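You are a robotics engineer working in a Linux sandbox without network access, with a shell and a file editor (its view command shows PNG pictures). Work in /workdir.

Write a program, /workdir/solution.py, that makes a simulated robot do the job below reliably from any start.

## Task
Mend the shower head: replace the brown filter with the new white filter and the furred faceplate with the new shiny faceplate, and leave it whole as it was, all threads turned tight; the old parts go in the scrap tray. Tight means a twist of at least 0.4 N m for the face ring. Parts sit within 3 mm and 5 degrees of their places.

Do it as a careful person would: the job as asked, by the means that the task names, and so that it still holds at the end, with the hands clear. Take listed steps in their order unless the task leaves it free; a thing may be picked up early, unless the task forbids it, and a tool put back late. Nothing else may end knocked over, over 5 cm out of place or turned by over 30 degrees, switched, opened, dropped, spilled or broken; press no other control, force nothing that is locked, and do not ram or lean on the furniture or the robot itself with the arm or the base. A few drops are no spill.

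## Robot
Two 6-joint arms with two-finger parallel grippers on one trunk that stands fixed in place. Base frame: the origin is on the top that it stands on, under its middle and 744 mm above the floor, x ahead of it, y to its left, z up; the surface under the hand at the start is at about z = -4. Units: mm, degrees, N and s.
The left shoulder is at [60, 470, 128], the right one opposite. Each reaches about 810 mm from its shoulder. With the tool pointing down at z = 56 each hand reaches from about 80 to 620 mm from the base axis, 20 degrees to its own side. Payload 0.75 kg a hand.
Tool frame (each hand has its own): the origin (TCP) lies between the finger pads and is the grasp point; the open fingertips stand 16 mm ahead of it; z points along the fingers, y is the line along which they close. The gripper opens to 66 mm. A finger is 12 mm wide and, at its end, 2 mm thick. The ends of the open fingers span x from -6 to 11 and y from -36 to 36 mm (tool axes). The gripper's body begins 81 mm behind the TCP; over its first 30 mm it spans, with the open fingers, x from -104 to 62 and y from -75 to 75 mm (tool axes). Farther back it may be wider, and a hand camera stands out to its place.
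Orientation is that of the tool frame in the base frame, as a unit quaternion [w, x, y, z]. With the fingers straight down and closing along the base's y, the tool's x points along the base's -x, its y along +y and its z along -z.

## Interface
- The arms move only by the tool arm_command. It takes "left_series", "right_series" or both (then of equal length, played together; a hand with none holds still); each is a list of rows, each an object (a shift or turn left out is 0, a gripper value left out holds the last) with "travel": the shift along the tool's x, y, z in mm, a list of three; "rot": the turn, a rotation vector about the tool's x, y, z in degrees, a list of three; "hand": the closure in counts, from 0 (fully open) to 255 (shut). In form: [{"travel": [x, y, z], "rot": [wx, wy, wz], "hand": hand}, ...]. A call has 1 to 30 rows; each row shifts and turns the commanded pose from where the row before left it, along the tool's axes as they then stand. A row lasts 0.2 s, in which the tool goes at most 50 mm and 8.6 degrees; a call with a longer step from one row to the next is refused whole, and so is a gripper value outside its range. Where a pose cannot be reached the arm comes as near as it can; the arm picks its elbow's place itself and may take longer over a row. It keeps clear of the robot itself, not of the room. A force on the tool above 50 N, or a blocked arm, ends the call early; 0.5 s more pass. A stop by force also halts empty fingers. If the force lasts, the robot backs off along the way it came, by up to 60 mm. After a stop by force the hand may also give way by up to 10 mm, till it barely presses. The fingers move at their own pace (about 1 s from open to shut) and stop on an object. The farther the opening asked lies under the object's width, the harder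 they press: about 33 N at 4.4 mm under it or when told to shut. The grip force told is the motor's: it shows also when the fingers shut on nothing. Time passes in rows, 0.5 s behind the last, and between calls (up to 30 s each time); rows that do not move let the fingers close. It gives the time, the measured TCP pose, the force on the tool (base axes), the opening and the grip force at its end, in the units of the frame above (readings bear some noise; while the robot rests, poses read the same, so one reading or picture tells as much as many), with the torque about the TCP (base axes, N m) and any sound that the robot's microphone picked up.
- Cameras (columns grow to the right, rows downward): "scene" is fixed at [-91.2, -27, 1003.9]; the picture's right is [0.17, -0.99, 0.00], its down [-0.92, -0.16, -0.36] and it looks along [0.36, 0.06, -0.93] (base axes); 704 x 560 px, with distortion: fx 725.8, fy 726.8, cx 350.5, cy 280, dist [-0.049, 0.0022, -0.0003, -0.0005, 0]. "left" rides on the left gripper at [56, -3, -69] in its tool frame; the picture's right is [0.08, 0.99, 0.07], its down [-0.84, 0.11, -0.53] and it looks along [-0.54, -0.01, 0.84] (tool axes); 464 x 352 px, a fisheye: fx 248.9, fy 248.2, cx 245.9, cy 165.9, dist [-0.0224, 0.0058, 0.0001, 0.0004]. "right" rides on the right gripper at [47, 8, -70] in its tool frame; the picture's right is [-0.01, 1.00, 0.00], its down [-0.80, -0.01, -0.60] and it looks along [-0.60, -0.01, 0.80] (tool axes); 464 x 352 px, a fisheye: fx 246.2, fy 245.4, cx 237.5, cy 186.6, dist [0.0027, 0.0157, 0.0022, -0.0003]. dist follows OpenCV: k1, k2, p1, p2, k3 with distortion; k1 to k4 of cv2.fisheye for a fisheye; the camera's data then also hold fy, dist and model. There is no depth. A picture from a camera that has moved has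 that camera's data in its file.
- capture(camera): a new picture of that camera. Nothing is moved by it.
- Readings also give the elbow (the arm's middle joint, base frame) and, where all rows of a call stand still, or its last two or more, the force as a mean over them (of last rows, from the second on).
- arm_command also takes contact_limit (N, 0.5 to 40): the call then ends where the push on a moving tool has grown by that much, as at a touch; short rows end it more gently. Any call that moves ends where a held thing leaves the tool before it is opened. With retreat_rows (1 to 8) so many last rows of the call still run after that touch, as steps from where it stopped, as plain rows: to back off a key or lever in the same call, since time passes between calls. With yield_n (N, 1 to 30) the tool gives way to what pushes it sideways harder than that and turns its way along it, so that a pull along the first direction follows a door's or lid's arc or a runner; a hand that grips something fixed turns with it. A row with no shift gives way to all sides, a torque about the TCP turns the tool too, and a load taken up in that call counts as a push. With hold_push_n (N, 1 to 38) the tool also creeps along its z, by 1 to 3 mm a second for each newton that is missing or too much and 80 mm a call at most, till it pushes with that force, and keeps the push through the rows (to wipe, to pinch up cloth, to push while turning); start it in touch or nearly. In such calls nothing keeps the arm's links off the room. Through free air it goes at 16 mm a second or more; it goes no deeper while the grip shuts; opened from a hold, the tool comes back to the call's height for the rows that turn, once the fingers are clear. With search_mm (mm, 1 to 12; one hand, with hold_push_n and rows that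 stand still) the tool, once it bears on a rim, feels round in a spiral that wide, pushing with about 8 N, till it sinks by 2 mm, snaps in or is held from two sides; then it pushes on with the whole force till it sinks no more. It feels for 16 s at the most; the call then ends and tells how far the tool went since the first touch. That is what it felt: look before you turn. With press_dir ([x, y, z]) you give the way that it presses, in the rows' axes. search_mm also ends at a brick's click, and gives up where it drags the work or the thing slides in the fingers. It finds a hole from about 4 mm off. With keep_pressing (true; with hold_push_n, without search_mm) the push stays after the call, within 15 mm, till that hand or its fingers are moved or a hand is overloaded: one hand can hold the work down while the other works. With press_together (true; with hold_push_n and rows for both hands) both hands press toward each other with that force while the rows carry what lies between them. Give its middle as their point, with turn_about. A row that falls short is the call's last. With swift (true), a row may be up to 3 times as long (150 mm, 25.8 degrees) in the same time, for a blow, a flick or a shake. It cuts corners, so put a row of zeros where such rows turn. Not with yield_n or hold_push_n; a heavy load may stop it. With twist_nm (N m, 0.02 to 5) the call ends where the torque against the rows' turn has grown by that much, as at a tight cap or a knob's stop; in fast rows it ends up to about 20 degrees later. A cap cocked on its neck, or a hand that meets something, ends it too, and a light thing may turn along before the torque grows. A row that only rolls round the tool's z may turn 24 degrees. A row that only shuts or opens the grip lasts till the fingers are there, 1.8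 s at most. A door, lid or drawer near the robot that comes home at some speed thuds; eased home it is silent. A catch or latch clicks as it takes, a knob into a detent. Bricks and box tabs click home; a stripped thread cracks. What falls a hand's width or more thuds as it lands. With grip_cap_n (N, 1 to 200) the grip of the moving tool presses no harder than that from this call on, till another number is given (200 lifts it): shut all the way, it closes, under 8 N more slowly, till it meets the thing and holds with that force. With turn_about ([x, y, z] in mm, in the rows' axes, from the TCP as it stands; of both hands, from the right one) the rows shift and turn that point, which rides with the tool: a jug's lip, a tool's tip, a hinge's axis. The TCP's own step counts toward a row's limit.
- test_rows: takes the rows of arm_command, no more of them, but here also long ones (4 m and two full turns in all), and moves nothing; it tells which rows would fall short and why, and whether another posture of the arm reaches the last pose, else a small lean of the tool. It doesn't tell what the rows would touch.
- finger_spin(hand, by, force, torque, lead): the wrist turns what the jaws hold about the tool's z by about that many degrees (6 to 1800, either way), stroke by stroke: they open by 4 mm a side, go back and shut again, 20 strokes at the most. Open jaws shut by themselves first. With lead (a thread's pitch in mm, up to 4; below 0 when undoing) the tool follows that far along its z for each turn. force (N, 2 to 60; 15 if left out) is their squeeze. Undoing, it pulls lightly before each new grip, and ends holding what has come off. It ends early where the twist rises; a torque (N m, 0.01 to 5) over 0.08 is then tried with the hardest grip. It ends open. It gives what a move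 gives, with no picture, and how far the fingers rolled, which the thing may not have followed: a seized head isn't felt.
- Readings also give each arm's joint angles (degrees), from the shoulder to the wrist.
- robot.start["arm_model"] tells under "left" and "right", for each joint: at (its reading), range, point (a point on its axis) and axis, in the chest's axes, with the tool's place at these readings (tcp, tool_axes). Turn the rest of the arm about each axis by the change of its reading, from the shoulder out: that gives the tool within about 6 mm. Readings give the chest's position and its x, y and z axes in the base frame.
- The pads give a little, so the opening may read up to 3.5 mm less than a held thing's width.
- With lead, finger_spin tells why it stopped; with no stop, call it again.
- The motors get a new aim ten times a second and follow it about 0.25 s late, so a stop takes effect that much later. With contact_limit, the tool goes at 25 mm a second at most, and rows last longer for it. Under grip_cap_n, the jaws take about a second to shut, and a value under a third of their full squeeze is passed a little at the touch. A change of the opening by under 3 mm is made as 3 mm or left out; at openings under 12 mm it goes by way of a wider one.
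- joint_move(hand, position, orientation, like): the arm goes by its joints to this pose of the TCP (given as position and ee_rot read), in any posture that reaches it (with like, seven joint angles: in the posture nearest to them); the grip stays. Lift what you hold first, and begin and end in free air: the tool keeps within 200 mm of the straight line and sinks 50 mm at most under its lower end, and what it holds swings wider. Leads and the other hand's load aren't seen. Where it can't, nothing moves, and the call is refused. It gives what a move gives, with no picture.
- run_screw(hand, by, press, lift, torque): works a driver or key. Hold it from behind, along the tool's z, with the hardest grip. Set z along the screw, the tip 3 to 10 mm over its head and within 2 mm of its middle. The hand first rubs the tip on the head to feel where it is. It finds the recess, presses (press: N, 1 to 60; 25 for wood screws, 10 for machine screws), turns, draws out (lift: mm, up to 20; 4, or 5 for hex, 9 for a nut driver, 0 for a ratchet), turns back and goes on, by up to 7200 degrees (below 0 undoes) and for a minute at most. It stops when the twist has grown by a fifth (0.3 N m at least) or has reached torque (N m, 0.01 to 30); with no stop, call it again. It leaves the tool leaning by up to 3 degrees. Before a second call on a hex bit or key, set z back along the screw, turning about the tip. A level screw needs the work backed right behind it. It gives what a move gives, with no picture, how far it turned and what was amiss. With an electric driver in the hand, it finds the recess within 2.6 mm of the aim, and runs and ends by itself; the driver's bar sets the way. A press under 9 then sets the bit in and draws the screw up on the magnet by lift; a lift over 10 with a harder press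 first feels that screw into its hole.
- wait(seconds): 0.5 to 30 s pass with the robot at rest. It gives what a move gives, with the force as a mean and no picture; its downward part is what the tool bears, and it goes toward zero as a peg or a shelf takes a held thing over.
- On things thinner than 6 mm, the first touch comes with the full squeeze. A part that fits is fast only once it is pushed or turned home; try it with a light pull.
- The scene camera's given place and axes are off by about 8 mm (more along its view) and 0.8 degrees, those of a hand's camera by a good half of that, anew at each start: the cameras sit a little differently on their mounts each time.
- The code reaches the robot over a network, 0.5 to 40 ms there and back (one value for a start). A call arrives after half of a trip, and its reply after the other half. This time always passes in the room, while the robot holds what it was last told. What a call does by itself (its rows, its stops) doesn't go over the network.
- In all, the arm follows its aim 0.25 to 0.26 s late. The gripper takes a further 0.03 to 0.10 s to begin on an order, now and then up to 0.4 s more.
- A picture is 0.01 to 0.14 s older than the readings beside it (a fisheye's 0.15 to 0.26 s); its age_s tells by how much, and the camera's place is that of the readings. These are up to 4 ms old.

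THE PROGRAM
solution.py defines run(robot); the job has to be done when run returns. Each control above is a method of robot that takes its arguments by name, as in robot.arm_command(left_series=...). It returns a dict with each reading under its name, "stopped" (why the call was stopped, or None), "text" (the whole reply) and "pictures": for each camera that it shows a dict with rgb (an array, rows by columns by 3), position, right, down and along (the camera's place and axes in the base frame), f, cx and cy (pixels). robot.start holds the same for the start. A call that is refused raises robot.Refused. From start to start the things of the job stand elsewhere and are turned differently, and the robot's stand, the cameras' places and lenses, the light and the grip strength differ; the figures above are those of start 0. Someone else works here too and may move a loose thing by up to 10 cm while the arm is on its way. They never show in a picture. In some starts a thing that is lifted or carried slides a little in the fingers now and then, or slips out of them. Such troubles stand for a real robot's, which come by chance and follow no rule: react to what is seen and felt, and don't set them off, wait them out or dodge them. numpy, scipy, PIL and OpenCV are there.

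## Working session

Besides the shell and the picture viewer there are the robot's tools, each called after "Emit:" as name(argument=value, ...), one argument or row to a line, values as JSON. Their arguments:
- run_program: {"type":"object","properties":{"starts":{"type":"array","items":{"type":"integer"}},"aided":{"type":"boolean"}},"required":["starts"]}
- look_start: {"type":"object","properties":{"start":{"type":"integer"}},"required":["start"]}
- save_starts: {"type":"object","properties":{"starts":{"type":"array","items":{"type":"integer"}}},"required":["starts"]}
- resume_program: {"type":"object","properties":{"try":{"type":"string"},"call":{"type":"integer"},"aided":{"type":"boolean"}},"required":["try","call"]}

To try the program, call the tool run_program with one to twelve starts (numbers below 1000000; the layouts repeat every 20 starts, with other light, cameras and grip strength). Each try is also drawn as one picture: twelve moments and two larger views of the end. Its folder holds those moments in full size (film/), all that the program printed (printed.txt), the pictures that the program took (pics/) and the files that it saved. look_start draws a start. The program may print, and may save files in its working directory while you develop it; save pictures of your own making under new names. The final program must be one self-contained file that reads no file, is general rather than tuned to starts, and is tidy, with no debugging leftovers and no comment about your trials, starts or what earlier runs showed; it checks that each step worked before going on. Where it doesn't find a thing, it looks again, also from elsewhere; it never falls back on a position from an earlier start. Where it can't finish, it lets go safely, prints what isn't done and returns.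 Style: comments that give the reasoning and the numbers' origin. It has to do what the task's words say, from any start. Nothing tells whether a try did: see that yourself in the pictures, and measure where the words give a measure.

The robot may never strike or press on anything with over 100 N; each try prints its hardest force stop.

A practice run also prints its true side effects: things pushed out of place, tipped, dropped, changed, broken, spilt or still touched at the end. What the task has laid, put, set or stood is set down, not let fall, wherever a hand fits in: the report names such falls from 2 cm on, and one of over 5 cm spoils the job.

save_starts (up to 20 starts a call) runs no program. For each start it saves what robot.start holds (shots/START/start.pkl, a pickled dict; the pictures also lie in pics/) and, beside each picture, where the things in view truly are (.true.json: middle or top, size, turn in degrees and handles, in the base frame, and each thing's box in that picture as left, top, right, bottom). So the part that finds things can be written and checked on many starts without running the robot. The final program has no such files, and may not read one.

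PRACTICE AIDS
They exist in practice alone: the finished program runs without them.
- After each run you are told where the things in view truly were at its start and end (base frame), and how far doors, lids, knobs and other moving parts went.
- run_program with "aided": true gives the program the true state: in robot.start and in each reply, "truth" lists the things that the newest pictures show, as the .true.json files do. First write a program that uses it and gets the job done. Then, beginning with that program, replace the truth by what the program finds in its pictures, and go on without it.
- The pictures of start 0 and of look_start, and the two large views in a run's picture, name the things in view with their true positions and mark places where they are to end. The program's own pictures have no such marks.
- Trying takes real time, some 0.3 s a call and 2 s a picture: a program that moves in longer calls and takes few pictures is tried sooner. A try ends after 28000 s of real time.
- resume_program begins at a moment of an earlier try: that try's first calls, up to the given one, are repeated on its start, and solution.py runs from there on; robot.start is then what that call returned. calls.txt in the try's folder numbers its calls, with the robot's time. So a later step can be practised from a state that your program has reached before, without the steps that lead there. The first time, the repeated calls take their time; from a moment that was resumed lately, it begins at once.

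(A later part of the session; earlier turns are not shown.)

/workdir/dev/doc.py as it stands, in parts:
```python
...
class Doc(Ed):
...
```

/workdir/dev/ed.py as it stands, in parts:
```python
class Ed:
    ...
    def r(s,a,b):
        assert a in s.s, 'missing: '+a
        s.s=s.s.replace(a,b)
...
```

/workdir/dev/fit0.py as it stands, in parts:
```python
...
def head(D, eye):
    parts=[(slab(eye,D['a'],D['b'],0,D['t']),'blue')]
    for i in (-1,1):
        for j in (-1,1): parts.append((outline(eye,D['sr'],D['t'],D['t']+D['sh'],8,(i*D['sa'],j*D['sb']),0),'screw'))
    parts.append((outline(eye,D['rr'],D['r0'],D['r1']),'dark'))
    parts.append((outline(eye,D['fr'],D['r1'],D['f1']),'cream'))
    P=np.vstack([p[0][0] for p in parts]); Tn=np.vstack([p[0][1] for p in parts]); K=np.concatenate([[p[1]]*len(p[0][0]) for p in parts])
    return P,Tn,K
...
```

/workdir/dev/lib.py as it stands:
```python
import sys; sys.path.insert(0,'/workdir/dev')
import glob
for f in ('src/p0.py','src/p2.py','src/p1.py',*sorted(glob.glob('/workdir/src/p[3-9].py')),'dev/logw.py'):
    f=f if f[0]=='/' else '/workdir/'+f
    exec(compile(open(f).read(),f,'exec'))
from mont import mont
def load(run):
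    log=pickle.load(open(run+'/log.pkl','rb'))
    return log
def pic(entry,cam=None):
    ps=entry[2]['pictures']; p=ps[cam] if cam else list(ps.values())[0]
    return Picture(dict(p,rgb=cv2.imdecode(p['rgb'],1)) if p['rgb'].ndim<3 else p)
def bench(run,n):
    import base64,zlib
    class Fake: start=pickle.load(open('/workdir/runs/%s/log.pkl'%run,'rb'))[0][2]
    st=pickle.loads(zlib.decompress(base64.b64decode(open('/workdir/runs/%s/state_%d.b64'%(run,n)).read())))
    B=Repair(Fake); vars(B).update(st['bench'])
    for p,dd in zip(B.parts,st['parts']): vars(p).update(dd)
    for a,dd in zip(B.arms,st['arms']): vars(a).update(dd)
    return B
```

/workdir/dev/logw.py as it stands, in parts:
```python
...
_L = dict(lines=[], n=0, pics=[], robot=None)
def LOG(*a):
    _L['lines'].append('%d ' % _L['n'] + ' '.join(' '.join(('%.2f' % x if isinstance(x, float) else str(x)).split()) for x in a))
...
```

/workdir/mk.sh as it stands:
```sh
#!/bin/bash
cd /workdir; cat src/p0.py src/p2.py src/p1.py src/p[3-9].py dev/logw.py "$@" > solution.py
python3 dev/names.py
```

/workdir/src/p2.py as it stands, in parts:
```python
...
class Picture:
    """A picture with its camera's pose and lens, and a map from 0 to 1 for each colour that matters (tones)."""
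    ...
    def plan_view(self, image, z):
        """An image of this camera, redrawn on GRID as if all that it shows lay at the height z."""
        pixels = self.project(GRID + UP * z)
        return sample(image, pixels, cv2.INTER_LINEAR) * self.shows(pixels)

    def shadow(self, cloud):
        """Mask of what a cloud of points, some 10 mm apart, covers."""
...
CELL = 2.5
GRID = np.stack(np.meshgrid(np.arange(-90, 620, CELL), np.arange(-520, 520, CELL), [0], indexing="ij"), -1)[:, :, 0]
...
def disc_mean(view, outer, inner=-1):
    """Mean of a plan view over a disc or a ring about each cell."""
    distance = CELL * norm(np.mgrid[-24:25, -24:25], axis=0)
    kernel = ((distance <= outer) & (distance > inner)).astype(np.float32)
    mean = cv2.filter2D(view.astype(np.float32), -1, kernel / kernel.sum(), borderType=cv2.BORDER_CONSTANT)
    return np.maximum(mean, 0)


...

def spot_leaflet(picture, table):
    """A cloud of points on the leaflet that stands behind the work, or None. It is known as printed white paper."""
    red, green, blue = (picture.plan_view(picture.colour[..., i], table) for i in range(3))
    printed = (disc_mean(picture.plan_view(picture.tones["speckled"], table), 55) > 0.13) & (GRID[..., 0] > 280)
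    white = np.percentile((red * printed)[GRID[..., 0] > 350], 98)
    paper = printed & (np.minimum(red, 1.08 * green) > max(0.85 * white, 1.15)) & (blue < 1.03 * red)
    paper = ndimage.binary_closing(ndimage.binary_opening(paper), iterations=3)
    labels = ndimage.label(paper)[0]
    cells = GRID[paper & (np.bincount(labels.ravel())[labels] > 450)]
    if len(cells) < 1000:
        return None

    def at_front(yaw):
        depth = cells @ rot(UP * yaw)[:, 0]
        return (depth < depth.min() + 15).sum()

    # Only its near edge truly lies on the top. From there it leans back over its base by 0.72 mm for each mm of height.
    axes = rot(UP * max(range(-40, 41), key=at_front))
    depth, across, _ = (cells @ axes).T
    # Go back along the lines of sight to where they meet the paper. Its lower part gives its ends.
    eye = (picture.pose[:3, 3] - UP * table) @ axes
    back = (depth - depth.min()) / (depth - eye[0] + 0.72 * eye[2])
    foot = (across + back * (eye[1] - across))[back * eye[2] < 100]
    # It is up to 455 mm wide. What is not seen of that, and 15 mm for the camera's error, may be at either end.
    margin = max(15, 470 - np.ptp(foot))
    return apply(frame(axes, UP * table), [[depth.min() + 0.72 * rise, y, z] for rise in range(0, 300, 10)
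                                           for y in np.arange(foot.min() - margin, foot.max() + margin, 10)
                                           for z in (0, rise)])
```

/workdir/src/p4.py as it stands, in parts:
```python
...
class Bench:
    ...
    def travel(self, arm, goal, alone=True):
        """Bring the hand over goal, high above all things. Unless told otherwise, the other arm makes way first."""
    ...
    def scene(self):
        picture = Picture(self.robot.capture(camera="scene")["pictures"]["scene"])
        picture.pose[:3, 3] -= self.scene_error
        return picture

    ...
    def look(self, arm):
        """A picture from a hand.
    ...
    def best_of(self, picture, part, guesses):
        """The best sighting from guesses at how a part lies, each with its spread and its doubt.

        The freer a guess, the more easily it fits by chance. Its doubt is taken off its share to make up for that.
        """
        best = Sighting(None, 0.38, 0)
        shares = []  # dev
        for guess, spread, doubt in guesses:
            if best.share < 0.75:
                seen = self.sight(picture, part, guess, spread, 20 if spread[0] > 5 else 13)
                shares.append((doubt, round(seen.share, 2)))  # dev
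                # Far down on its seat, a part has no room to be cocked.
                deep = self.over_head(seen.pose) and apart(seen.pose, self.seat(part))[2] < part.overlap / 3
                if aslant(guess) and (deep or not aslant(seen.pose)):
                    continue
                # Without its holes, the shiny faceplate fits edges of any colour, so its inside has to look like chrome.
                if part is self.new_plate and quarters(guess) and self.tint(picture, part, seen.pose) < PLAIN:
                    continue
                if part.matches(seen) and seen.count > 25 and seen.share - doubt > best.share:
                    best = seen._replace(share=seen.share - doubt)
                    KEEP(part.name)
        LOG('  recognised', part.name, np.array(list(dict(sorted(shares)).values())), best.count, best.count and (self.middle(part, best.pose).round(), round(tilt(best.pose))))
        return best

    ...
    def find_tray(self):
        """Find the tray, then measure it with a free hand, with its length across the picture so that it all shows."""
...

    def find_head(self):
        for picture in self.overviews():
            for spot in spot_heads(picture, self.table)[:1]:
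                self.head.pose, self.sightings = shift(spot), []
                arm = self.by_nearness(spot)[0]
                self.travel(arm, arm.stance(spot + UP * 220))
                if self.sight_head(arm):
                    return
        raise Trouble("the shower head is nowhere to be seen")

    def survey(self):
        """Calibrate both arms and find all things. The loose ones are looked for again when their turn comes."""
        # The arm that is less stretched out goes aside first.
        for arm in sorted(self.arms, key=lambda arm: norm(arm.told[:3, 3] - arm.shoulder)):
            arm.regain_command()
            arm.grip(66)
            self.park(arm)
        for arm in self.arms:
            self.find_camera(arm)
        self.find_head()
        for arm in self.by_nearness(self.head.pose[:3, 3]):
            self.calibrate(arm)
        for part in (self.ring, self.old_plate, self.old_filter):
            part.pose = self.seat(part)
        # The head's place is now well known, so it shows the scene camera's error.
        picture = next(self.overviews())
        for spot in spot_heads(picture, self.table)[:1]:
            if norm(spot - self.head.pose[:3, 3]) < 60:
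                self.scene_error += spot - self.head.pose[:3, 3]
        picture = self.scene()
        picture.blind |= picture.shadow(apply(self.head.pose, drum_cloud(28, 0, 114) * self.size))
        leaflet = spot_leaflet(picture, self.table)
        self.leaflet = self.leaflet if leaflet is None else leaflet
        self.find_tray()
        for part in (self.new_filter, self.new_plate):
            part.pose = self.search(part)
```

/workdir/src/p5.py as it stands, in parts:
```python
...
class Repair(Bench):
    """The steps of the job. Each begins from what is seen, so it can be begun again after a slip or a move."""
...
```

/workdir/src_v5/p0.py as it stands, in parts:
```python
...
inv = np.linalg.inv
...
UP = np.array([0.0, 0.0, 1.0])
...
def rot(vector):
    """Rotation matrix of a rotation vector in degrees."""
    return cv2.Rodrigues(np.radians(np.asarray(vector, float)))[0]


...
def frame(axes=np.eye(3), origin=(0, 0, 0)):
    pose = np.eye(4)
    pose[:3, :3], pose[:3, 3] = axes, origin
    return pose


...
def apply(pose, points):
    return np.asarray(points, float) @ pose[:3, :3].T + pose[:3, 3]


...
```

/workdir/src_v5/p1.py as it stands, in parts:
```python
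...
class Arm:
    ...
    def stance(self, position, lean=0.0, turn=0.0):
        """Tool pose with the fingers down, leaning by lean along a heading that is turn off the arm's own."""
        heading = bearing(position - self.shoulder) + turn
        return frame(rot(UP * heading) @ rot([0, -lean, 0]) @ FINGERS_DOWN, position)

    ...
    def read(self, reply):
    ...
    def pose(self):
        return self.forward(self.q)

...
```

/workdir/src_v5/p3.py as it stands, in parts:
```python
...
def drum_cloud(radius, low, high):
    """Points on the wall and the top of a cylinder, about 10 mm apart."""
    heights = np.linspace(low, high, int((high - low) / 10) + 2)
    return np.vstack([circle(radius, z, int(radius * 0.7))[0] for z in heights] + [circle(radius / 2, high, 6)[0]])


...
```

```bash
cd /workdir; cat > /tmp/ed1.py <<'EOF'
import sys; sys.path.insert(0,'dev')
from doc import Doc
s=open('src/p2.py').read()
i=s.index('def spot_leaflet(')
s=s[:i]+'''def paper_cells(picture, table):
    """The cells behind the work that show printed white paper."""
    red, green, blue = (picture.plan_view(picture.colour[..., i], table) for i in range(3))
    printed = (disc_mean(picture.plan_view(picture.tones["speckled"], table), 55) > 0.13) & (GRID[..., 0] > 280)
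    white = np.percentile((red * printed)[GRID[..., 0] > 350], 98)
    paper = printed & (np.minimum(red, 1.08 * green) > max(0.85 * white, 1.15)) & (blue < 1.03 * red)
    paper = ndimage.binary_closing(ndimage.binary_opening(paper), iterations=3)
    labels = ndimage.label(paper)[0]
    # A faceplate is as white, but covers only some 300 cells.
    return GRID[paper & (np.bincount(labels.ravel())[labels] > 450)]


def spot_leaflet(pictures, table):
    """A cloud of points on the leaflet that stands behind the work, or None. The first pictures count most."""
    views = [paper_cells(picture, table) for picture in pictures]
    cells = next((view for view in views if len(view) > 1000), None)
    if cells is None:
        return None

    def at_front(yaw):
        depth = cells @ rot(UP * yaw)[:, 0]
        return (depth < depth.min() + 15).sum()

    # Only its near edge truly lies on the top. From there it leans back over its base by 0.72 mm for each mm of height.
    axes = rot(UP * max(range(-40, 41), key=at_front))
    front, foot = (cells @ axes[:, 0]).min(), []
    # Go back along the lines of sight to where they meet the paper. Its lower part gives its ends.
    for picture, view in zip(pictures, views):
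        (depth, across, _), eye = (view @ axes).T, (picture.pose[:3, 3] - UP * table) @ axes
        back = (depth - front) / (depth - eye[0] + 0.72 * eye[2])
        foot += list((across + back * (eye[1] - across))[(depth >= front) & (np.abs(back * eye[2] - 50) <= 50)])
    # It is at least 400 mm wide. What is not seen of that, or 15 mm for the cameras' error, may be at either end.
    margin = max(15, 400 - np.ptp(foot))
    return apply(frame(axes, UP * table), [[front + 0.72 * rise, y, z] for rise in range(0, 300, 10)
                                           for y in np.arange(min(foot) - margin, max(foot) + margin, 10)
                                           for z in (0, rise)])
'''
open('src/p2.py','w').write(s)
with Doc('src/p4.py') as e:
    e.r('''        picture = self.scene()
        picture.blind |= picture.shadow(apply(self.head.pose, drum_cloud(28, 0, 114) * self.size))
        leaflet = spot_leaflet(picture, self.table)
        self.leaflet = self.leaflet if leaflet is None else leaflet
        self.find_tray()
''','''        self.find_leaflet()
        self.find_tray()
''')
    e.r('''    def find_head(self):
''','''    def find_leaflet(self):
        """Find the leaflet. The parked arms may hide its ends from the scene camera, so each hand looks at its side."""
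        pictures = [self.scene()]
        for arm in self.arms:
            self.travel(arm, arm.stance(np.array([270, 300 * np.sign(arm.shoulder[1]), 280]), 25))
            pictures.append(arm.look())
        for picture in pictures:
            picture.blind |= picture.shadow(apply(self.head.pose, drum_cloud(28, 0, 114) * self.size))
        leaflet = spot_leaflet(pictures, self.table)
        self.leaflet = self.leaflet if leaflet is None else leaflet
        _L['leaf'] = pictures  # dev

    def find_head(self):
''')
    e.r("# Without its holes, the shiny faceplate fits edges of any colour, so its inside has to look like chrome.","# Without its holes, the shiny faceplate fits edges of any colour. Its inside has to look like chrome.")
EOF
python3 /tmp/ed1.py
cat > dev/e20.py <<'EOF'
def main(robot):
    B = Repair(robot)
    class Done(Exception): pass
    def stop(): raise Done()
    B.find_tray = stop
    try: B.survey()
    except Done: pass
    for p in _L['leaf']: del p.tones, p.colour, p.light; p.rgb = p.rgb.astype(np.uint8)
    pickle.dump(dict(pics=[vars(p) for p in _L['leaf']], table=B.table, leaflet=B.leaflet, truth=robot.start['truth'], end=robot.truth), open('leaf.pkl', 'wb'))
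    LOG('END')
EOF
./mk.sh dev/notrue.py dev/e20.py; awk 'length>120' src/*.py | grep -v "LOG\|# dev"
```

```text
undefined STATE restore
undefined START Fake
```

Emit:
run_program(
  starts=[507,211,419,400,401,402,403,404,405,406],
  aided=true,
)

```text
start 507: the program ran to its end; ended at 130 s after 60 calls; force stops 0; side effects: none; picture: runs/078_start507/film.png
truly, at the start (base frame, mm): white filter middle [170.0, -283.0, 22.0], turned -7.0 degrees; shiny faceplate middle [125.0, -9.0, 6.0], turned 65.0 degrees; face ring middle [222.0, -30.0, 85.0], turned -96.0 degrees; furred faceplate middle [222.0, -30.0, 96.0], turned -96.0 degrees; scrap top [139.0, 192.0, 1.0], turned -115.0 degrees; leaflet middle [425.0, -73.0, 134.0], turned -86.0 degrees; shower head body middle [222.0, -30.0, 45.0], turned -96.0 degrees; scrap tray middle [139.0, 192.0, 11.0], turned -115.0 degrees
truly, at the end (base frame, mm): white filter middle [170.0, -283.0, 22.0], turned -7.0 degrees; shiny faceplate middle [125.0, -9.0, 6.0], turned 65.0 degrees; face ring middle [222.0, -30.0, 85.0], turned -96.0 degrees; furred faceplate middle [222.0, -30.0, 96.0], turned -96.0 degrees; scrap top [139.0, 192.0, 1.0], turned -115.0 degrees; leaflet middle [425.0, -73.0, 134.0], turned -86.0 degrees; scrap tray middle [139.0, 192.0, 11.0], turned -115.0 degrees; shower head body middle [222.0, -30.0, 45.0], turned -96.0 degrees

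start 211: the program ran to its end; ended at 127 s after 60 calls; force stops 0; side effects: none; picture: runs/078_start211/film.png
truly, at the start (base frame, mm): white filter middle [251.0, -251.0, 24.0], turned 67.0 degrees; shiny faceplate middle [263.0, -40.0, 7.0], turned -115.0 degrees; face ring middle [263.0, 88.0, 89.0], turned -76.0 degrees; furred faceplate middle [263.0, 88.0, 100.0], turned -76.0 degrees; scrap top [245.0, 333.0, 1.0], turned -90.0 degrees; shower head body middle [263.0, 88.0, 48.0], turned -76.0 degrees; leaflet middle [503.0, 33.0, 140.0], turned -63.0 degrees; scrap tray middle [245.0, 333.0, 10.0], turned -90.0 degrees
truly, at the end (base frame, mm): white filter middle [251.0, -251.0, 24.0], turned 67.0 degrees; shiny faceplate middle [263.0, -40.0, 7.0], turned -115.0 degrees; face ring middle [263.0, 88.0, 89.0], turned -76.0 degrees; furred faceplate middle [263.0, 88.0, 100.0], turned -76.0 degrees; scrap top [245.0, 333.0, 1.0], turned -90.0 degrees; scrap tray middle [245.0, 333.0, 10.0], turned -90.0 degrees; shower head body middle [263.0, 88.0, 48.0], turned -76.0 degrees; leaflet middle [503.0, 33.0, 140.0], turned -63.0 degrees

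start 419: the program ran to its end; ended at 129 s after 60 calls; force stops 0; side effects: none; picture: runs/078_start419/film.png
truly, at the start (base frame, mm): white filter middle [263.0, -98.0, 22.0], turned -30.0 degrees; shiny faceplate middle [198.0, -131.0, 5.0], turned 50.0 degrees; face ring middle [333.0, 4.0, 87.0], turned -84.0 degrees; furred faceplate middle [333.0, 4.0, 98.0], turned -84.0 degrees; scrap top [273.0, 177.0, -2.0], turned -81.0 degrees; shower head body middle [333.0, 4.0, 45.0], turned -84.0 degrees; scrap tray middle [273.0, 177.0, 8.0], turned -81.0 degrees; leaflet middle [634.0, -5.0, 131.0], turned -84.0 degrees
truly, at the end (base frame, mm): white filter middle [263.0, -98.0, 22.0], turned -30.0 degrees; shiny faceplate middle [198.0, -131.0, 5.0], turned 50.0 degrees; face ring middle [333.0, 4.0, 87.0], turned -84.0 degrees; furred faceplate middle [333.0, 4.0, 98.0], turned -84.0 degrees; scrap top [273.0, 177.0, -2.0], turned -81.0 degrees; scrap tray middle [273.0, 177.0, 8.0], turned -81.0 degrees; shower head body middle [333.0, 4.0, 45.0], turned -84.0 degrees

start 400: the program ran to its end; ended at 127 s after 60 calls; force stops 0; side effects: none; picture: runs/078_start400/film.png
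truly, at the start (base frame, mm): white filter middle [301.0, -115.0, 22.0], turned -47.0 degrees; shiny faceplate middle [103.0, -8.0, 6.0], turned 15.0 degrees; face ring middle [278.0, 55.0, 85.0], turned -96.0 degrees; furred faceplate middle [278.0, 55.0, 96.0], turned -96.0 degrees; scrap top [134.0, 196.0, 0.0], turned -113.0 degrees; leaflet middle [515.0, -61.0, 124.0], turned -92.0 degrees; shower head body middle [278.0, 55.0, 45.0], turned -96.0 degrees; scrap tray middle [134.0, 196.0, 10.0], turned -113.0 degrees
truly, at the end (base frame, mm): white filter middle [301.0, -115.0, 22.0], turned -47.0 degrees; shiny faceplate middle [103.0, -8.0, 6.0], turned 15.0 degrees; face ring middle [278.0, 55.0, 85.0], turned -96.0 degrees; furred faceplate middle [278.0, 55.0, 96.0], turned -96.0 degrees; scrap top [134.0, 196.0, 0.0], turned -113.0 degrees; scrap tray middle [134.0, 196.0, 10.0], turned -113.0 degrees; shower head body middle [278.0, 55.0, 45.0], turned -96.0 degrees; leaflet middle [515.0, -61.0, 124.0], turned -92.0 degrees

start 401: the program ran to its end; ended at 130 s after 60 calls; force stops 0; side effects: none; picture: runs/078_start401/film.png
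truly, at the start (base frame, mm): white filter middle [258.0, -183.0, 16.0], turned -73.0 degrees; shiny faceplate middle [276.0, -79.0, 0.0], turned 134.0 degrees; face ring middle [183.0, -72.0, 76.0], turned -86.0 degrees; furred faceplate middle [183.0, -72.0, 86.0], turned -86.0 degrees; scrap top [216.0, 146.0, -5.0], turned -90.0 degrees; leaflet middle [435.0, -48.0, 123.0], turned -90.0 degrees; shower head body middle [183.0, -72.0, 38.0], turned -86.0 degrees; scrap tray middle [216.0, 146.0, 6.0], turned -90.0 degrees
truly, at the end (base frame, mm): white filter middle [258.0, -183.0, 16.0], turned -73.0 degrees; shiny faceplate middle [276.0, -79.0, 0.0], turned 134.0 degrees; face ring middle [183.0, -72.0, 76.0], turned -86.0 degrees; furred faceplate middle [183.0, -72.0, 86.0], turned -86.0 degrees; scrap top [216.0, 146.0, -5.0], turned -90.0 degrees; shower head body middle [183.0, -72.0, 38.0], turned -86.0 degrees; scrap tray middle [216.0, 146.0, 6.0], turned -90.0 degrees; leaflet middle [435.0, -48.0, 123.0], turned -90.0 degrees

start 402: the program ran to its end; ended at 127 s after 60 calls; force stops 0; side effects: none; picture: runs/078_start402/film.png
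truly, at the start (base frame, mm): white filter middle [226.0, -263.0, 18.0], turned 164.0 degrees; shiny faceplate middle [170.0, -346.0, 2.0], turned 48.0 degrees; face ring middle [223.0, -14.0, 81.0], turned -87.0 degrees; furred faceplate middle [223.0, -14.0, 91.0], turned -87.0 degrees; scrap top [75.0, 242.0, -4.0], turned -102.0 degrees; leaflet middle [428.0, -42.0, 124.0], turned -99.0 degrees; shower head body middle [223.0, -14.0, 41.0], turned -87.0 degrees; scrap tray middle [75.0, 242.0, 6.0], turned -102.0 degrees
truly, at the end (base frame, mm): white filter middle [226.0, -263.0, 18.0], turned 164.0 degrees; shiny faceplate middle [170.0, -346.0, 2.0], turned 48.0 degrees; face ring middle [223.0, -14.0, 81.0], turned -87.0 degrees; furred faceplate middle [223.0, -14.0, 91.0], turned -87.0 degrees; scrap top [75.0, 242.0, -4.0], turned -102.0 degrees; scrap tray middle [75.0, 242.0, 6.0], turned -102.0 degrees; leaflet middle [428.0, -42.0, 124.0], turned -99.0 degrees; shower head body middle [223.0, -14.0, 41.0], turned -87.0 degrees

start 403: the program ran to its end; ended at 129 s after 60 calls; force stops 0; side effects: none; picture: runs/078_start403/film.png
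truly, at the start (base frame, mm): white filter middle [233.0, -111.0, 28.0], turned -14.0 degrees; shiny faceplate middle [208.0, -194.0, 10.0], turned -124.0 degrees; face ring middle [322.0, 56.0, 94.0], turned -98.0 degrees; furred faceplate middle [322.0, 56.0, 106.0], turned -98.0 degrees; scrap top [213.0, 215.0, 4.0], turned -126.0 degrees; shower head body middle [322.0, 56.0, 52.0], turned -98.0 degrees; leaflet middle [514.0, -49.0, 130.0], turned -93.0 degrees; scrap tray middle [213.0, 215.0, 14.0], turned -126.0 degrees
truly, at the end (base frame, mm): white filter middle [233.0, -111.0, 28.0], turned -14.0 degrees; shiny faceplate middle [208.0, -194.0, 10.0], turned -124.0 degrees; face ring middle [322.0, 56.0, 94.0], turned -98.0 degrees; furred faceplate middle [322.0, 56.0, 106.0], turned -98.0 degrees; scrap top [213.0, 215.0, 4.0], turned -126.0 degrees; scrap tray middle [213.0, 215.0, 14.0], turned -126.0 degrees; shower head body middle [322.0, 56.0, 52.0], turned -98.0 degrees; leaflet middle [514.0, -49.0, 130.0], turned -93.0 degrees

start 404: the program ran to its end; ended at 129 s after 60 calls; force stops 0; side effects: none; picture: runs/078_start404/film.png
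truly, at the start (base frame, mm): white filter middle [326.0, -212.0, 17.0], turned -136.0 degrees; shiny faceplate middle [241.0, 31.0, 1.0], turned 150.0 degrees; face ring middle [348.0, 50.0, 80.0], turned -87.0 degrees; furred faceplate middle [348.0, 50.0, 91.0], turned -87.0 degrees; scrap top [228.0, 256.0, -4.0], turned -70.0 degrees; shower head body middle [348.0, 50.0, 40.0], turned -87.0 degrees; scrap tray middle [228.0, 256.0, 6.0], turned -70.0 degrees; leaflet middle [583.0, 70.0, 134.0], turned -88.0 degrees
truly, at the end (base frame, mm): white filter middle [326.0, -212.0, 17.0], turned -136.0 degrees; shiny faceplate middle [241.0, 31.0, 1.0], turned 150.0 degrees; face ring middle [348.0, 50.0, 80.0], turned -87.0 degrees; furred faceplate middle [348.0, 50.0, 91.0], turned -87.0 degrees; scrap top [228.0, 256.0, -4.0], turned -70.0 degrees; scrap tray middle [228.0, 256.0, 6.0], turned -70.0 degrees; shower head body middle [348.0, 50.0, 40.0], turned -87.0 degrees

start 405: the program ran to its end; ended at 129 s after 60 calls; force stops 0; side effects: none; picture: runs/078_start405/film.png
truly, at the start (base frame, mm): white filter middle [258.0, -190.0, 25.0], turned -99.0 degrees; shiny faceplate middle [118.0, -45.0, 7.0], turned 39.0 degrees; face ring middle [217.0, -36.0, 93.0], turned -85.0 degrees; furred faceplate middle [217.0, -36.0, 104.0], turned -85.0 degrees; scrap top [190.0, 259.0, 1.0], turned -128.0 degrees; shower head body middle [217.0, -36.0, 49.0], turned -85.0 degrees; leaflet middle [472.0, 68.0, 137.0], turned -74.0 degrees; scrap tray middle [190.0, 259.0, 11.0], turned -128.0 degrees
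truly, at the end (base frame, mm): white filter middle [258.0, -190.0, 25.0], turned -99.0 degrees; shiny faceplate middle [118.0, -45.0, 7.0], turned 39.0 degrees; face ring middle [217.0, -36.0, 93.0], turned -85.0 degrees; furred faceplate middle [217.0, -36.0, 104.0], turned -85.0 degrees; scrap top [190.0, 259.0, 1.0], turned -128.0 degrees; scrap tray middle [190.0, 259.0, 11.0], turned -128.0 degrees; shower head body middle [217.0, -36.0, 49.0], turned -85.0 degrees; leaflet middle [472.0, 68.0, 137.0], turned -74.0 degrees

start 406: the program ran to its end; ended at 130 s after 60 calls; force stops 0; side effects: none; picture: runs/078_start406/film.png
truly, at the start (base frame, mm): white filter middle [187.0, -263.0, 19.0], turned 57.0 degrees; shiny faceplate middle [190.0, 55.0, 2.0], turned 179.0 degrees; face ring middle [310.0, 56.0, 81.0], turned -98.0 degrees; furred faceplate middle [310.0, 56.0, 91.0], turned -98.0 degrees; scrap top [270.0, 304.0, -3.0], turned -97.0 degrees; leaflet middle [476.0, -71.0, 128.0], turned -91.0 degrees; shower head body middle [310.0, 56.0, 41.0], turned -98.0 degrees; scrap tray middle [270.0, 304.0, 6.0], turned -97.0 degrees
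truly, at the end (base frame, mm): white filter middle [187.0, -263.0, 19.0], turned 57.0 degrees; shiny faceplate middle [190.0, 55.0, 2.0], turned 179.0 degrees; face ring middle [310.0, 56.0, 81.0], turned -98.0 degrees; furred faceplate middle [310.0, 56.0, 91.0], turned -98.0 degrees; scrap top [270.0, 304.0, -3.0], turned -97.0 degrees; scrap tray middle [270.0, 304.0, 6.0], turned -97.0 degrees; leaflet middle [476.0, -71.0, 128.0], turned -91.0 degrees; shower head body middle [310.0, 56.0, 41.0], turned -98.0 degrees
```

Emit:
run_program(
  starts=[408,409,410,412,413,414,415,416,417,418],
  aided=true,
)

```text
start 408: the program ran to its end; ended at 126 s after 60 calls; force stops 0; side effects: none; picture: runs/079_start408/film.png
truly, at the start (base frame, mm): white filter middle [96.0, 6.0, 22.0], turned -99.0 degrees; shiny faceplate middle [108.0, -262.0, 5.0], turned 129.0 degrees; face ring middle [241.0, -11.0, 88.0], turned -103.0 degrees; furred faceplate middle [241.0, -11.0, 100.0], turned -103.0 degrees; scrap top [269.0, 243.0, -2.0], turned -136.0 degrees; shower head body middle [241.0, -11.0, 46.0], turned -103.0 degrees; leaflet middle [496.0, -155.0, 120.0], turned -93.0 degrees; scrap tray middle [269.0, 243.0, 8.0], turned -136.0 degrees
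truly, at the end (base frame, mm): white filter middle [96.0, 6.0, 22.0], turned -99.0 degrees; shiny faceplate middle [108.0, -262.0, 5.0], turned 129.0 degrees; face ring middle [241.0, -11.0, 88.0], turned -103.0 degrees; furred faceplate middle [241.0, -11.0, 100.0], turned -103.0 degrees; scrap top [269.0, 243.0, -2.0], turned -136.0 degrees; scrap tray middle [269.0, 243.0, 8.0], turned -136.0 degrees; leaflet middle [496.0, -155.0, 120.0], turned -93.0 degrees; shower head body middle [241.0, -11.0, 46.0], turned -103.0 degrees

start 409: the program ran to its end; ended at 127 s after 60 calls; force stops 0; side effects: none; picture: runs/079_start409/film.png
truly, at the start (base frame, mm): white filter middle [300.0, -112.0, 28.0], turned 27.0 degrees; shiny faceplate middle [334.0, -219.0, 10.0], turned 86.0 degrees; face ring middle [292.0, 12.0, 97.0], turned -88.0 degrees; furred faceplate middle [292.0, 12.0, 109.0], turned -88.0 degrees; scrap top [184.0, 282.0, 4.0], turned -67.0 degrees; shower head body middle [292.0, 12.0, 53.0], turned -88.0 degrees; leaflet middle [502.0, 122.0, 128.0], turned -103.0 degrees; scrap tray middle [184.0, 282.0, 14.0], turned -67.0 degrees
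truly, at the end (base frame, mm): white filter middle [300.0, -112.0, 28.0], turned 27.0 degrees; shiny faceplate middle [334.0, -219.0, 10.0], turned 86.0 degrees; face ring middle [292.0, 12.0, 97.0], turned -88.0 degrees; furred faceplate middle [292.0, 12.0, 109.0], turned -88.0 degrees; scrap top [184.0, 282.0, 4.0], turned -67.0 degrees; scrap tray middle [184.0, 282.0, 14.0], turned -67.0 degrees; leaflet middle [502.0, 122.0, 128.0], turned -103.0 degrees; shower head body middle [292.0, 12.0, 53.0], turned -88.0 degrees

start 410: the program ran to its end; ended at 128 s after 60 calls; force stops 0; side effects: none; picture: runs/079_start410/film.png
truly, at the start (base frame, mm): white filter middle [127.0, -233.0, 23.0], turned -105.0 degrees; shiny faceplate middle [247.0, -295.0, 4.0], turned 64.0 degrees; face ring middle [290.0, -58.0, 92.0], turned -105.0 degrees; furred faceplate middle [290.0, -58.0, 104.0], turned -105.0 degrees; scrap top [264.0, 241.0, -2.0], turned -133.0 degrees; shower head body middle [290.0, -58.0, 48.0], turned -105.0 degrees; leaflet middle [547.0, -30.0, 126.0], turned -103.0 degrees; scrap tray middle [264.0, 241.0, 8.0], turned -133.0 degrees
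truly, at the end (base frame, mm): white filter middle [127.0, -233.0, 23.0], turned -105.0 degrees; shiny faceplate middle [247.0, -295.0, 4.0], turned 64.0 degrees; face ring middle [290.0, -58.0, 92.0], turned -105.0 degrees; furred faceplate middle [290.0, -58.0, 104.0], turned -105.0 degrees; scrap top [264.0, 241.0, -2.0], turned -133.0 degrees; scrap tray middle [264.0, 241.0, 8.0], turned -133.0 degrees; shower head body middle [290.0, -58.0, 48.0], turned -105.0 degrees; leaflet middle [547.0, -30.0, 126.0], turned -103.0 degrees

start 412: the program ran to its end; ended at 127 s after 60 calls; force stops 0; side effects: none; picture: runs/079_start412/film.png
truly, at the start (base frame, mm): white filter middle [277.0, -127.0, 16.0], turned -29.0 degrees; shiny faceplate middle [238.0, -248.0, 0.0], turned -174.0 degrees; face ring middle [275.0, -17.0, 78.0], turned -88.0 degrees; furred faceplate middle [275.0, -17.0, 89.0], turned -88.0 degrees; scrap top [212.0, 156.0, -6.0], turned -42.0 degrees; shower head body middle [275.0, -17.0, 39.0], turned -88.0 degrees; leaflet middle [503.0, -134.0, 122.0], turned -94.0 degrees; scrap tray middle [212.0, 156.0, 4.0], turned -42.0 degrees
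truly, at the end (base frame, mm): white filter middle [277.0, -127.0, 16.0], turned -29.0 degrees; shiny faceplate middle [238.0, -248.0, 0.0], turned -174.0 degrees; face ring middle [275.0, -17.0, 78.0], turned -88.0 degrees; furred faceplate middle [275.0, -17.0, 89.0], turned -88.0 degrees; scrap top [212.0, 156.0, -6.0], turned -42.0 degrees; scrap tray middle [212.0, 156.0, 4.0], turned -42.0 degrees; leaflet middle [503.0, -134.0, 122.0], turned -94.0 degrees; shower head body middle [275.0, -17.0, 39.0], turned -88.0 degrees

start 413: the program ran to its end; ended at 128 s after 60 calls; force stops 0; side effects: none; picture: runs/079_start413/film.png
truly, at the start (base frame, mm): white filter middle [177.0, -134.0, 22.0], turned 147.0 degrees; shiny faceplate middle [72.0, -279.0, 5.0], turned -172.0 degrees; face ring middle [179.0, 3.0, 86.0], turned -97.0 degrees; furred faceplate middle [179.0, 3.0, 97.0], turned -97.0 degrees; scrap top [77.0, 185.0, 0.0], turned -71.0 degrees; shower head body middle [179.0, 3.0, 45.0], turned -97.0 degrees; leaflet middle [470.0, 53.0, 121.0], turned -88.0 degrees; scrap tray middle [77.0, 185.0, 10.0], turned -71.0 degrees
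truly, at the end (base frame, mm): white filter middle [177.0, -134.0, 22.0], turned 147.0 degrees; shiny faceplate middle [72.0, -279.0, 5.0], turned -172.0 degrees; face ring middle [179.0, 3.0, 86.0], turned -97.0 degrees; furred faceplate middle [179.0, 3.0, 97.0], turned -97.0 degrees; scrap top [77.0, 185.0, 0.0], turned -71.0 degrees; scrap tray middle [77.0, 185.0, 10.0], turned -71.0 degrees; shower head body middle [179.0, 3.0, 45.0], turned -97.0 degrees; leaflet middle [470.0, 53.0, 121.0], turned -88.0 degrees

start 414: the program ran to its end; ended at 129 s after 60 calls; force stops 0; side effects: none; picture: runs/079_start414/film.png
truly, at the start (base frame, mm): white filter middle [235.0, -75.0, 17.0], turned -116.0 degrees; shiny faceplate middle [138.0, -203.0, 1.0], turned -162.0 degrees; face ring middle [231.0, 33.0, 78.0], turned -87.0 degrees; furred faceplate middle [231.0, 33.0, 88.0], turned -87.0 degrees; scrap top [154.0, 280.0, -4.0], turned -56.0 degrees; leaflet middle [425.0, -16.0, 115.0], turned -94.0 degrees; shower head body middle [231.0, 33.0, 39.0], turned -87.0 degrees; scrap tray middle [154.0, 280.0, 6.0], turned -56.0 degrees
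truly, at the end (base frame, mm): white filter middle [235.0, -75.0, 17.0], turned -116.0 degrees; shiny faceplate middle [138.0, -203.0, 1.0], turned -162.0 degrees; face ring middle [231.0, 33.0, 78.0], turned -87.0 degrees; furred faceplate middle [231.0, 33.0, 88.0], turned -87.0 degrees; scrap top [154.0, 280.0, -4.0], turned -56.0 degrees; scrap tray middle [154.0, 280.0, 6.0], turned -56.0 degrees; leaflet middle [425.0, -16.0, 115.0], turned -94.0 degrees; shower head body middle [231.0, 33.0, 39.0], turned -87.0 degrees

start 415: the program ran to its end; ended at 136 s after 60 calls; force stops 0; side effects: none; picture: runs/079_start415/film.png
truly, at the start (base frame, mm): white filter middle [329.0, -243.0, 24.0], turned 2.0 degrees; shiny faceplate middle [343.0, -151.0, 6.0], turned 89.0 degrees; face ring middle [323.0, -27.0, 90.0], turned -79.0 degrees; furred faceplate middle [323.0, -27.0, 101.0], turned -79.0 degrees; scrap top [162.0, 143.0, 0.0], turned -56.0 degrees; shower head body middle [323.0, -27.0, 48.0], turned -79.0 degrees; scrap tray middle [162.0, 143.0, 11.0], turned -56.0 degrees; leaflet middle [541.0, -31.0, 128.0], turned -86.0 degrees
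truly, at the end (base frame, mm): white filter middle [329.0, -243.0, 24.0], turned 2.0 degrees; shiny faceplate middle [343.0, -151.0, 6.0], turned 89.0 degrees; face ring middle [323.0, -27.0, 90.0], turned -79.0 degrees; furred faceplate middle [323.0, -27.0, 101.0], turned -79.0 degrees; scrap top [162.0, 143.0, 0.0], turned -56.0 degrees; shower head body middle [323.0, -27.0, 48.0], turned -79.0 degrees; scrap tray middle [162.0, 143.0, 11.0], turned -56.0 degrees; leaflet middle [541.0, -31.0, 128.0], turned -86.0 degrees

start 416: the program ran to its end; ended at 130 s after 60 calls; force stops 0; side effects: none; picture: runs/079_start416/film.png
truly, at the start (base frame, mm): white filter middle [299.0, -221.0, 21.0], turned -175.0 degrees; shiny faceplate middle [155.0, -79.0, 3.0], turned 84.0 degrees; face ring middle [302.0, -25.0, 90.0], turned -97.0 degrees; furred faceplate middle [302.0, -25.0, 102.0], turned -97.0 degrees; scrap top [179.0, 240.0, -3.0], turned -113.0 degrees; shower head body middle [302.0, -25.0, 46.0], turned -97.0 degrees; leaflet middle [548.0, 8.0, 132.0], turned -92.0 degrees; scrap tray middle [179.0, 240.0, 7.0], turned -113.0 degrees
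truly, at the end (base frame, mm): white filter middle [299.0, -221.0, 21.0], turned -175.0 degrees; shiny faceplate middle [155.0, -79.0, 3.0], turned 84.0 degrees; face ring middle [302.0, -25.0, 90.0], turned -97.0 degrees; furred faceplate middle [302.0, -25.0, 102.0], turned -97.0 degrees; scrap top [179.0, 240.0, -3.0], turned -113.0 degrees; scrap tray middle [179.0, 240.0, 7.0], turned -113.0 degrees; shower head body middle [302.0, -25.0, 46.0], turned -97.0 degrees

start 417: the program ran to its end; ended at 128 s after 60 calls; force stops 0; side effects: none; picture: runs/079_start417/film.png
truly, at the start (base frame, mm): white filter middle [219.0, -38.0, 21.0], turned -130.0 degrees; shiny faceplate middle [221.0, -259.0, 5.0], turned 69.0 degrees; face ring middle [298.0, 6.0, 83.0], turned -79.0 degrees; furred faceplate middle [298.0, 6.0, 93.0], turned -79.0 degrees; scrap top [147.0, 144.0, 0.0], turned -92.0 degrees; shower head body middle [298.0, 6.0, 44.0], turned -79.0 degrees; leaflet middle [513.0, 190.0, 139.0], turned -82.0 degrees; scrap tray middle [147.0, 144.0, 9.0], turned -92.0 degrees
truly, at the end (base frame, mm): white filter middle [219.0, -38.0, 21.0], turned -130.0 degrees; shiny faceplate middle [221.0, -259.0, 5.0], turned 69.0 degrees; face ring middle [298.0, 6.0, 83.0], turned -79.0 degrees; furred faceplate middle [298.0, 6.0, 93.0], turned -79.0 degrees; scrap top [147.0, 144.0, 0.0], turned -92.0 degrees; leaflet middle [513.0, 190.0, 139.0], turned -82.0 degrees; scrap tray middle [147.0, 144.0, 9.0], turned -92.0 degrees; shower head body middle [298.0, 6.0, 44.0], turned -79.0 degrees

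start 418: the program ran to its end; ended at 128 s after 60 calls; force stops 0; side effects: none; picture: runs/079_start418/film.png
truly, at the start (base frame, mm): white filter middle [193.0, -168.0, 20.0], turned -144.0 degrees; shiny faceplate middle [59.0, -245.0, 4.0], turned 86.0 degrees; face ring middle [208.0, -48.0, 81.0], turned -94.0 degrees; furred faceplate middle [208.0, -48.0, 92.0], turned -94.0 degrees; scrap top [205.0, 128.0, -2.0], turned -142.0 degrees; leaflet middle [490.0, 44.0, 133.0], turned -92.0 degrees; shower head body middle [208.0, -48.0, 42.0], turned -94.0 degrees; scrap tray middle [205.0, 128.0, 9.0], turned -142.0 degrees
truly, at the end (base frame, mm): white filter middle [193.0, -168.0, 20.0], turned -144.0 degrees; shiny faceplate middle [59.0, -245.0, 4.0], turned 86.0 degrees; face ring middle [208.0, -48.0, 81.0], turned -94.0 degrees; furred faceplate middle [208.0, -48.0, 92.0], turned -94.0 degrees; scrap top [205.0, 128.0, -2.0], turned -142.0 degrees; shower head body middle [208.0, -48.0, 42.0], turned -94.0 degrees; scrap tray middle [205.0, 128.0, 9.0], turned -142.0 degrees; leaflet middle [490.0, 44.0, 133.0], turned -92.0 degrees
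```

```bash
cd /workdir; cat > dev/t_leaf3.py <<'EOF'
exec(open('/workdir/dev/lib.py').read())
for d in sorted(glob.glob('/workdir/runs/*/leaf.pkl')):
    D=pickle.load(open(d,'rb')); run=d.split('/')[-2]
    t=[t for t in D['truth'] if t['name']=='leaflet']
    if not t: print(run,'no truth', len(D['leaflet'])); continue
    t=t[0]; pics=[]
    for v in D['pics']:
        P=v['pose']; p=Picture(dict(rgb=v['rgb'],right=P[:3,0],down=P[:3,1],along=P[:3,2],position=P[:3,3],f=v['focal'][0],fy=v['focal'][1],cx=v['centre'][0],cy=v['centre'][1],dist=v['dist'],model='fisheye' if v['fisheye'] else '')); p.blind=v['blind']; pics.append(p)
    out=[]
    for ps in (pics[:1],pics):
        C=spot_leaflet(ps,D['table'])
        if C is None: out.append('none'); continue
        L=apply(inv(frame(rot(UP*(t['yaw']+90)),t['centre'])),C); F=L[:2*len(L)//60:2]
        out.append(np.round([-F[:,1].min()-t['size'][0]/2,F[:,1].max()-t['size'][0]/2,*(F[[0,-1],0]+t['size'][1]/2)]))
    print(run,t['size'],[len(paper_cells(p,D['table'])) for p in pics],*out,flush=True)
EOF
python3 dev/t_leaf3.py
```

```text
078_start211 [452.0, 207.0, 285.0] [6579, 6475, 3809] [-36.  24.  30.  30.] [15. -7. 30. 30.]
078_start400 [406.0, 186.0, 257.0] [8893, 6025, 6568] [17. 17.  8. -0.] [17. 17.  8. -0.]
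078_start401 [420.0, 193.0, 265.0] [13640, 8204, 9983] [17. 13.  7. -1.] [17. 23.  7. -1.]
078_start402 [417.0, 191.0, 263.0] [16585, 9247, 7896] [34.  9.  7.  7.] [34.  9.  7.  7.]
078_start403 [413.0, 189.0, 261.0] [8716, 5091, 6411] [13. 24. 10. 10.] [13. 24. 10. 10.]
078_start404 [450.0, 206.0, 284.0] [6123, 5403, 4527] [26.  4.  5. -3.] [26.  4.  5. -3.]
078_start405 [444.0, 203.0, 280.0] [10482, 12003, 7742] [ 26. -11.  -5.  11.] [32. 43. -5. 13.]
078_start406 [427.0, 196.0, 270.0] [11873, 3811, 8320] [18. 15.  1.  9.] [18. 25.  1. 10.]
078_start419 [431.0, 197.0, 272.0] [2907, 2955, 3689] [-33.  62.   4.   4.] [ 9. 20.  4.  4.]
078_start507 [436.0, 200.0, 276.0] [12661, 4983, 11319] [-57.  51.  22.  14.] [12. 32. 23. 15.]
079_start408 [398.0, 183.0, 252.0] [10559, 1712, 9873] [16. 16.  0.  0.] [16. 36.  0.  0.]
079_start409 [407.0, 187.0, 257.0] [9695, 9106, 5191] [20. 13. -0. -0.] [20. 23. -0. -0.]
079_start410 [419.0, 192.0, 265.0] [7980, 4487, 5421] [18. 13. -1. -1.] [18. 13. -1. -1.]
079_start412 [417.0, 191.0, 263.0] [9441, 3826, 8661] [16. 17.  3. 19.] [16. 47.  3. 20.]
079_start413 [398.0, 182.0, 251.0] [11907, 13422, 5829] [23. 19.  9.  2.] [64. 18. 10.  2.]
079_start414 [391.0, 179.0, 247.0] [15071, 7908, 7914] [10. 19. -4. -4.] [20. 39. -4. -4.]
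079_start415 [419.0, 192.0, 265.0] [8539, 6488, 7169] [26.  5.  1.  1.] [26. 25.  1.  1.]
079_start416 [441.0, 202.0, 278.0] [6942, 6103, 4276] [19. 20. 13. 22.] [19. 20. 13. 22.]
079_start417 [454.0, 208.0, 287.0] [10932, 9998, 3347] [21. 15.  9.  9.] [46. 10.  9.  9.]
079_start418 [441.0, 202.0, 279.0] [10745, 7792, 5099] [15. 14. 17.  9.] [15. 14. 17.  9.]
```

```bash
cd /workdir; cat > dev/t_leaf4.py <<'EOF'
exec(open('/workdir/dev/lib.py').read())
rows=[]
for run in sys.argv[1:]:
    D=pickle.load(open(f'/workdir/runs/{run}/leaf.pkl','rb'))
    t=[t for t in D['truth'] if t['name']=='leaflet'][0]; ims=[]
    for v in D['pics']:
        P=v['pose']; p=Picture(dict(rgb=v['rgb'],right=P[:3,0],down=P[:3,1],along=P[:3,2],position=P[:3,3],f=v['focal'][0],fy=v['focal'][1],cx=v['centre'][0],cy=v['centre'][1],dist=v['dist'],model='fisheye' if v['fisheye'] else '')); p.blind=v['blind']
        im=np.dstack([p.plan_view(p.rgb[...,i],D['table']) for i in (2,1,0)]).astype(np.uint8)
        c=paper_cells(p,D['table']); ij=((c[:,:2]-GRID[0,0,:2])/CELL).round().astype(int); im[ij[:,0],ij[:,1],0]=0
        cor=apply(frame(rot(UP*t['yaw']),t['centre']),np.array([[1,1,0],[1,-1,0],[-1,-1,0],[-1,1,0]])*np.array(t['size'])/2)
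        im=np.ascontiguousarray(im); cv2.polylines(im,[((cor[:,:2]-GRID[0,0,:2])/CELL).round().astype(np.int32)[:,::-1].copy()],True,(0,0,255),1)
        ims.append(im[::-1,::-1])
    rows.append(np.hstack(ims))
cv2.imwrite('/workdir/v/m.png',np.vstack(rows))
EOF
python3 dev/t_leaf4.py 078_start211 078_start507 079_start416
```

```text
(no output)
```

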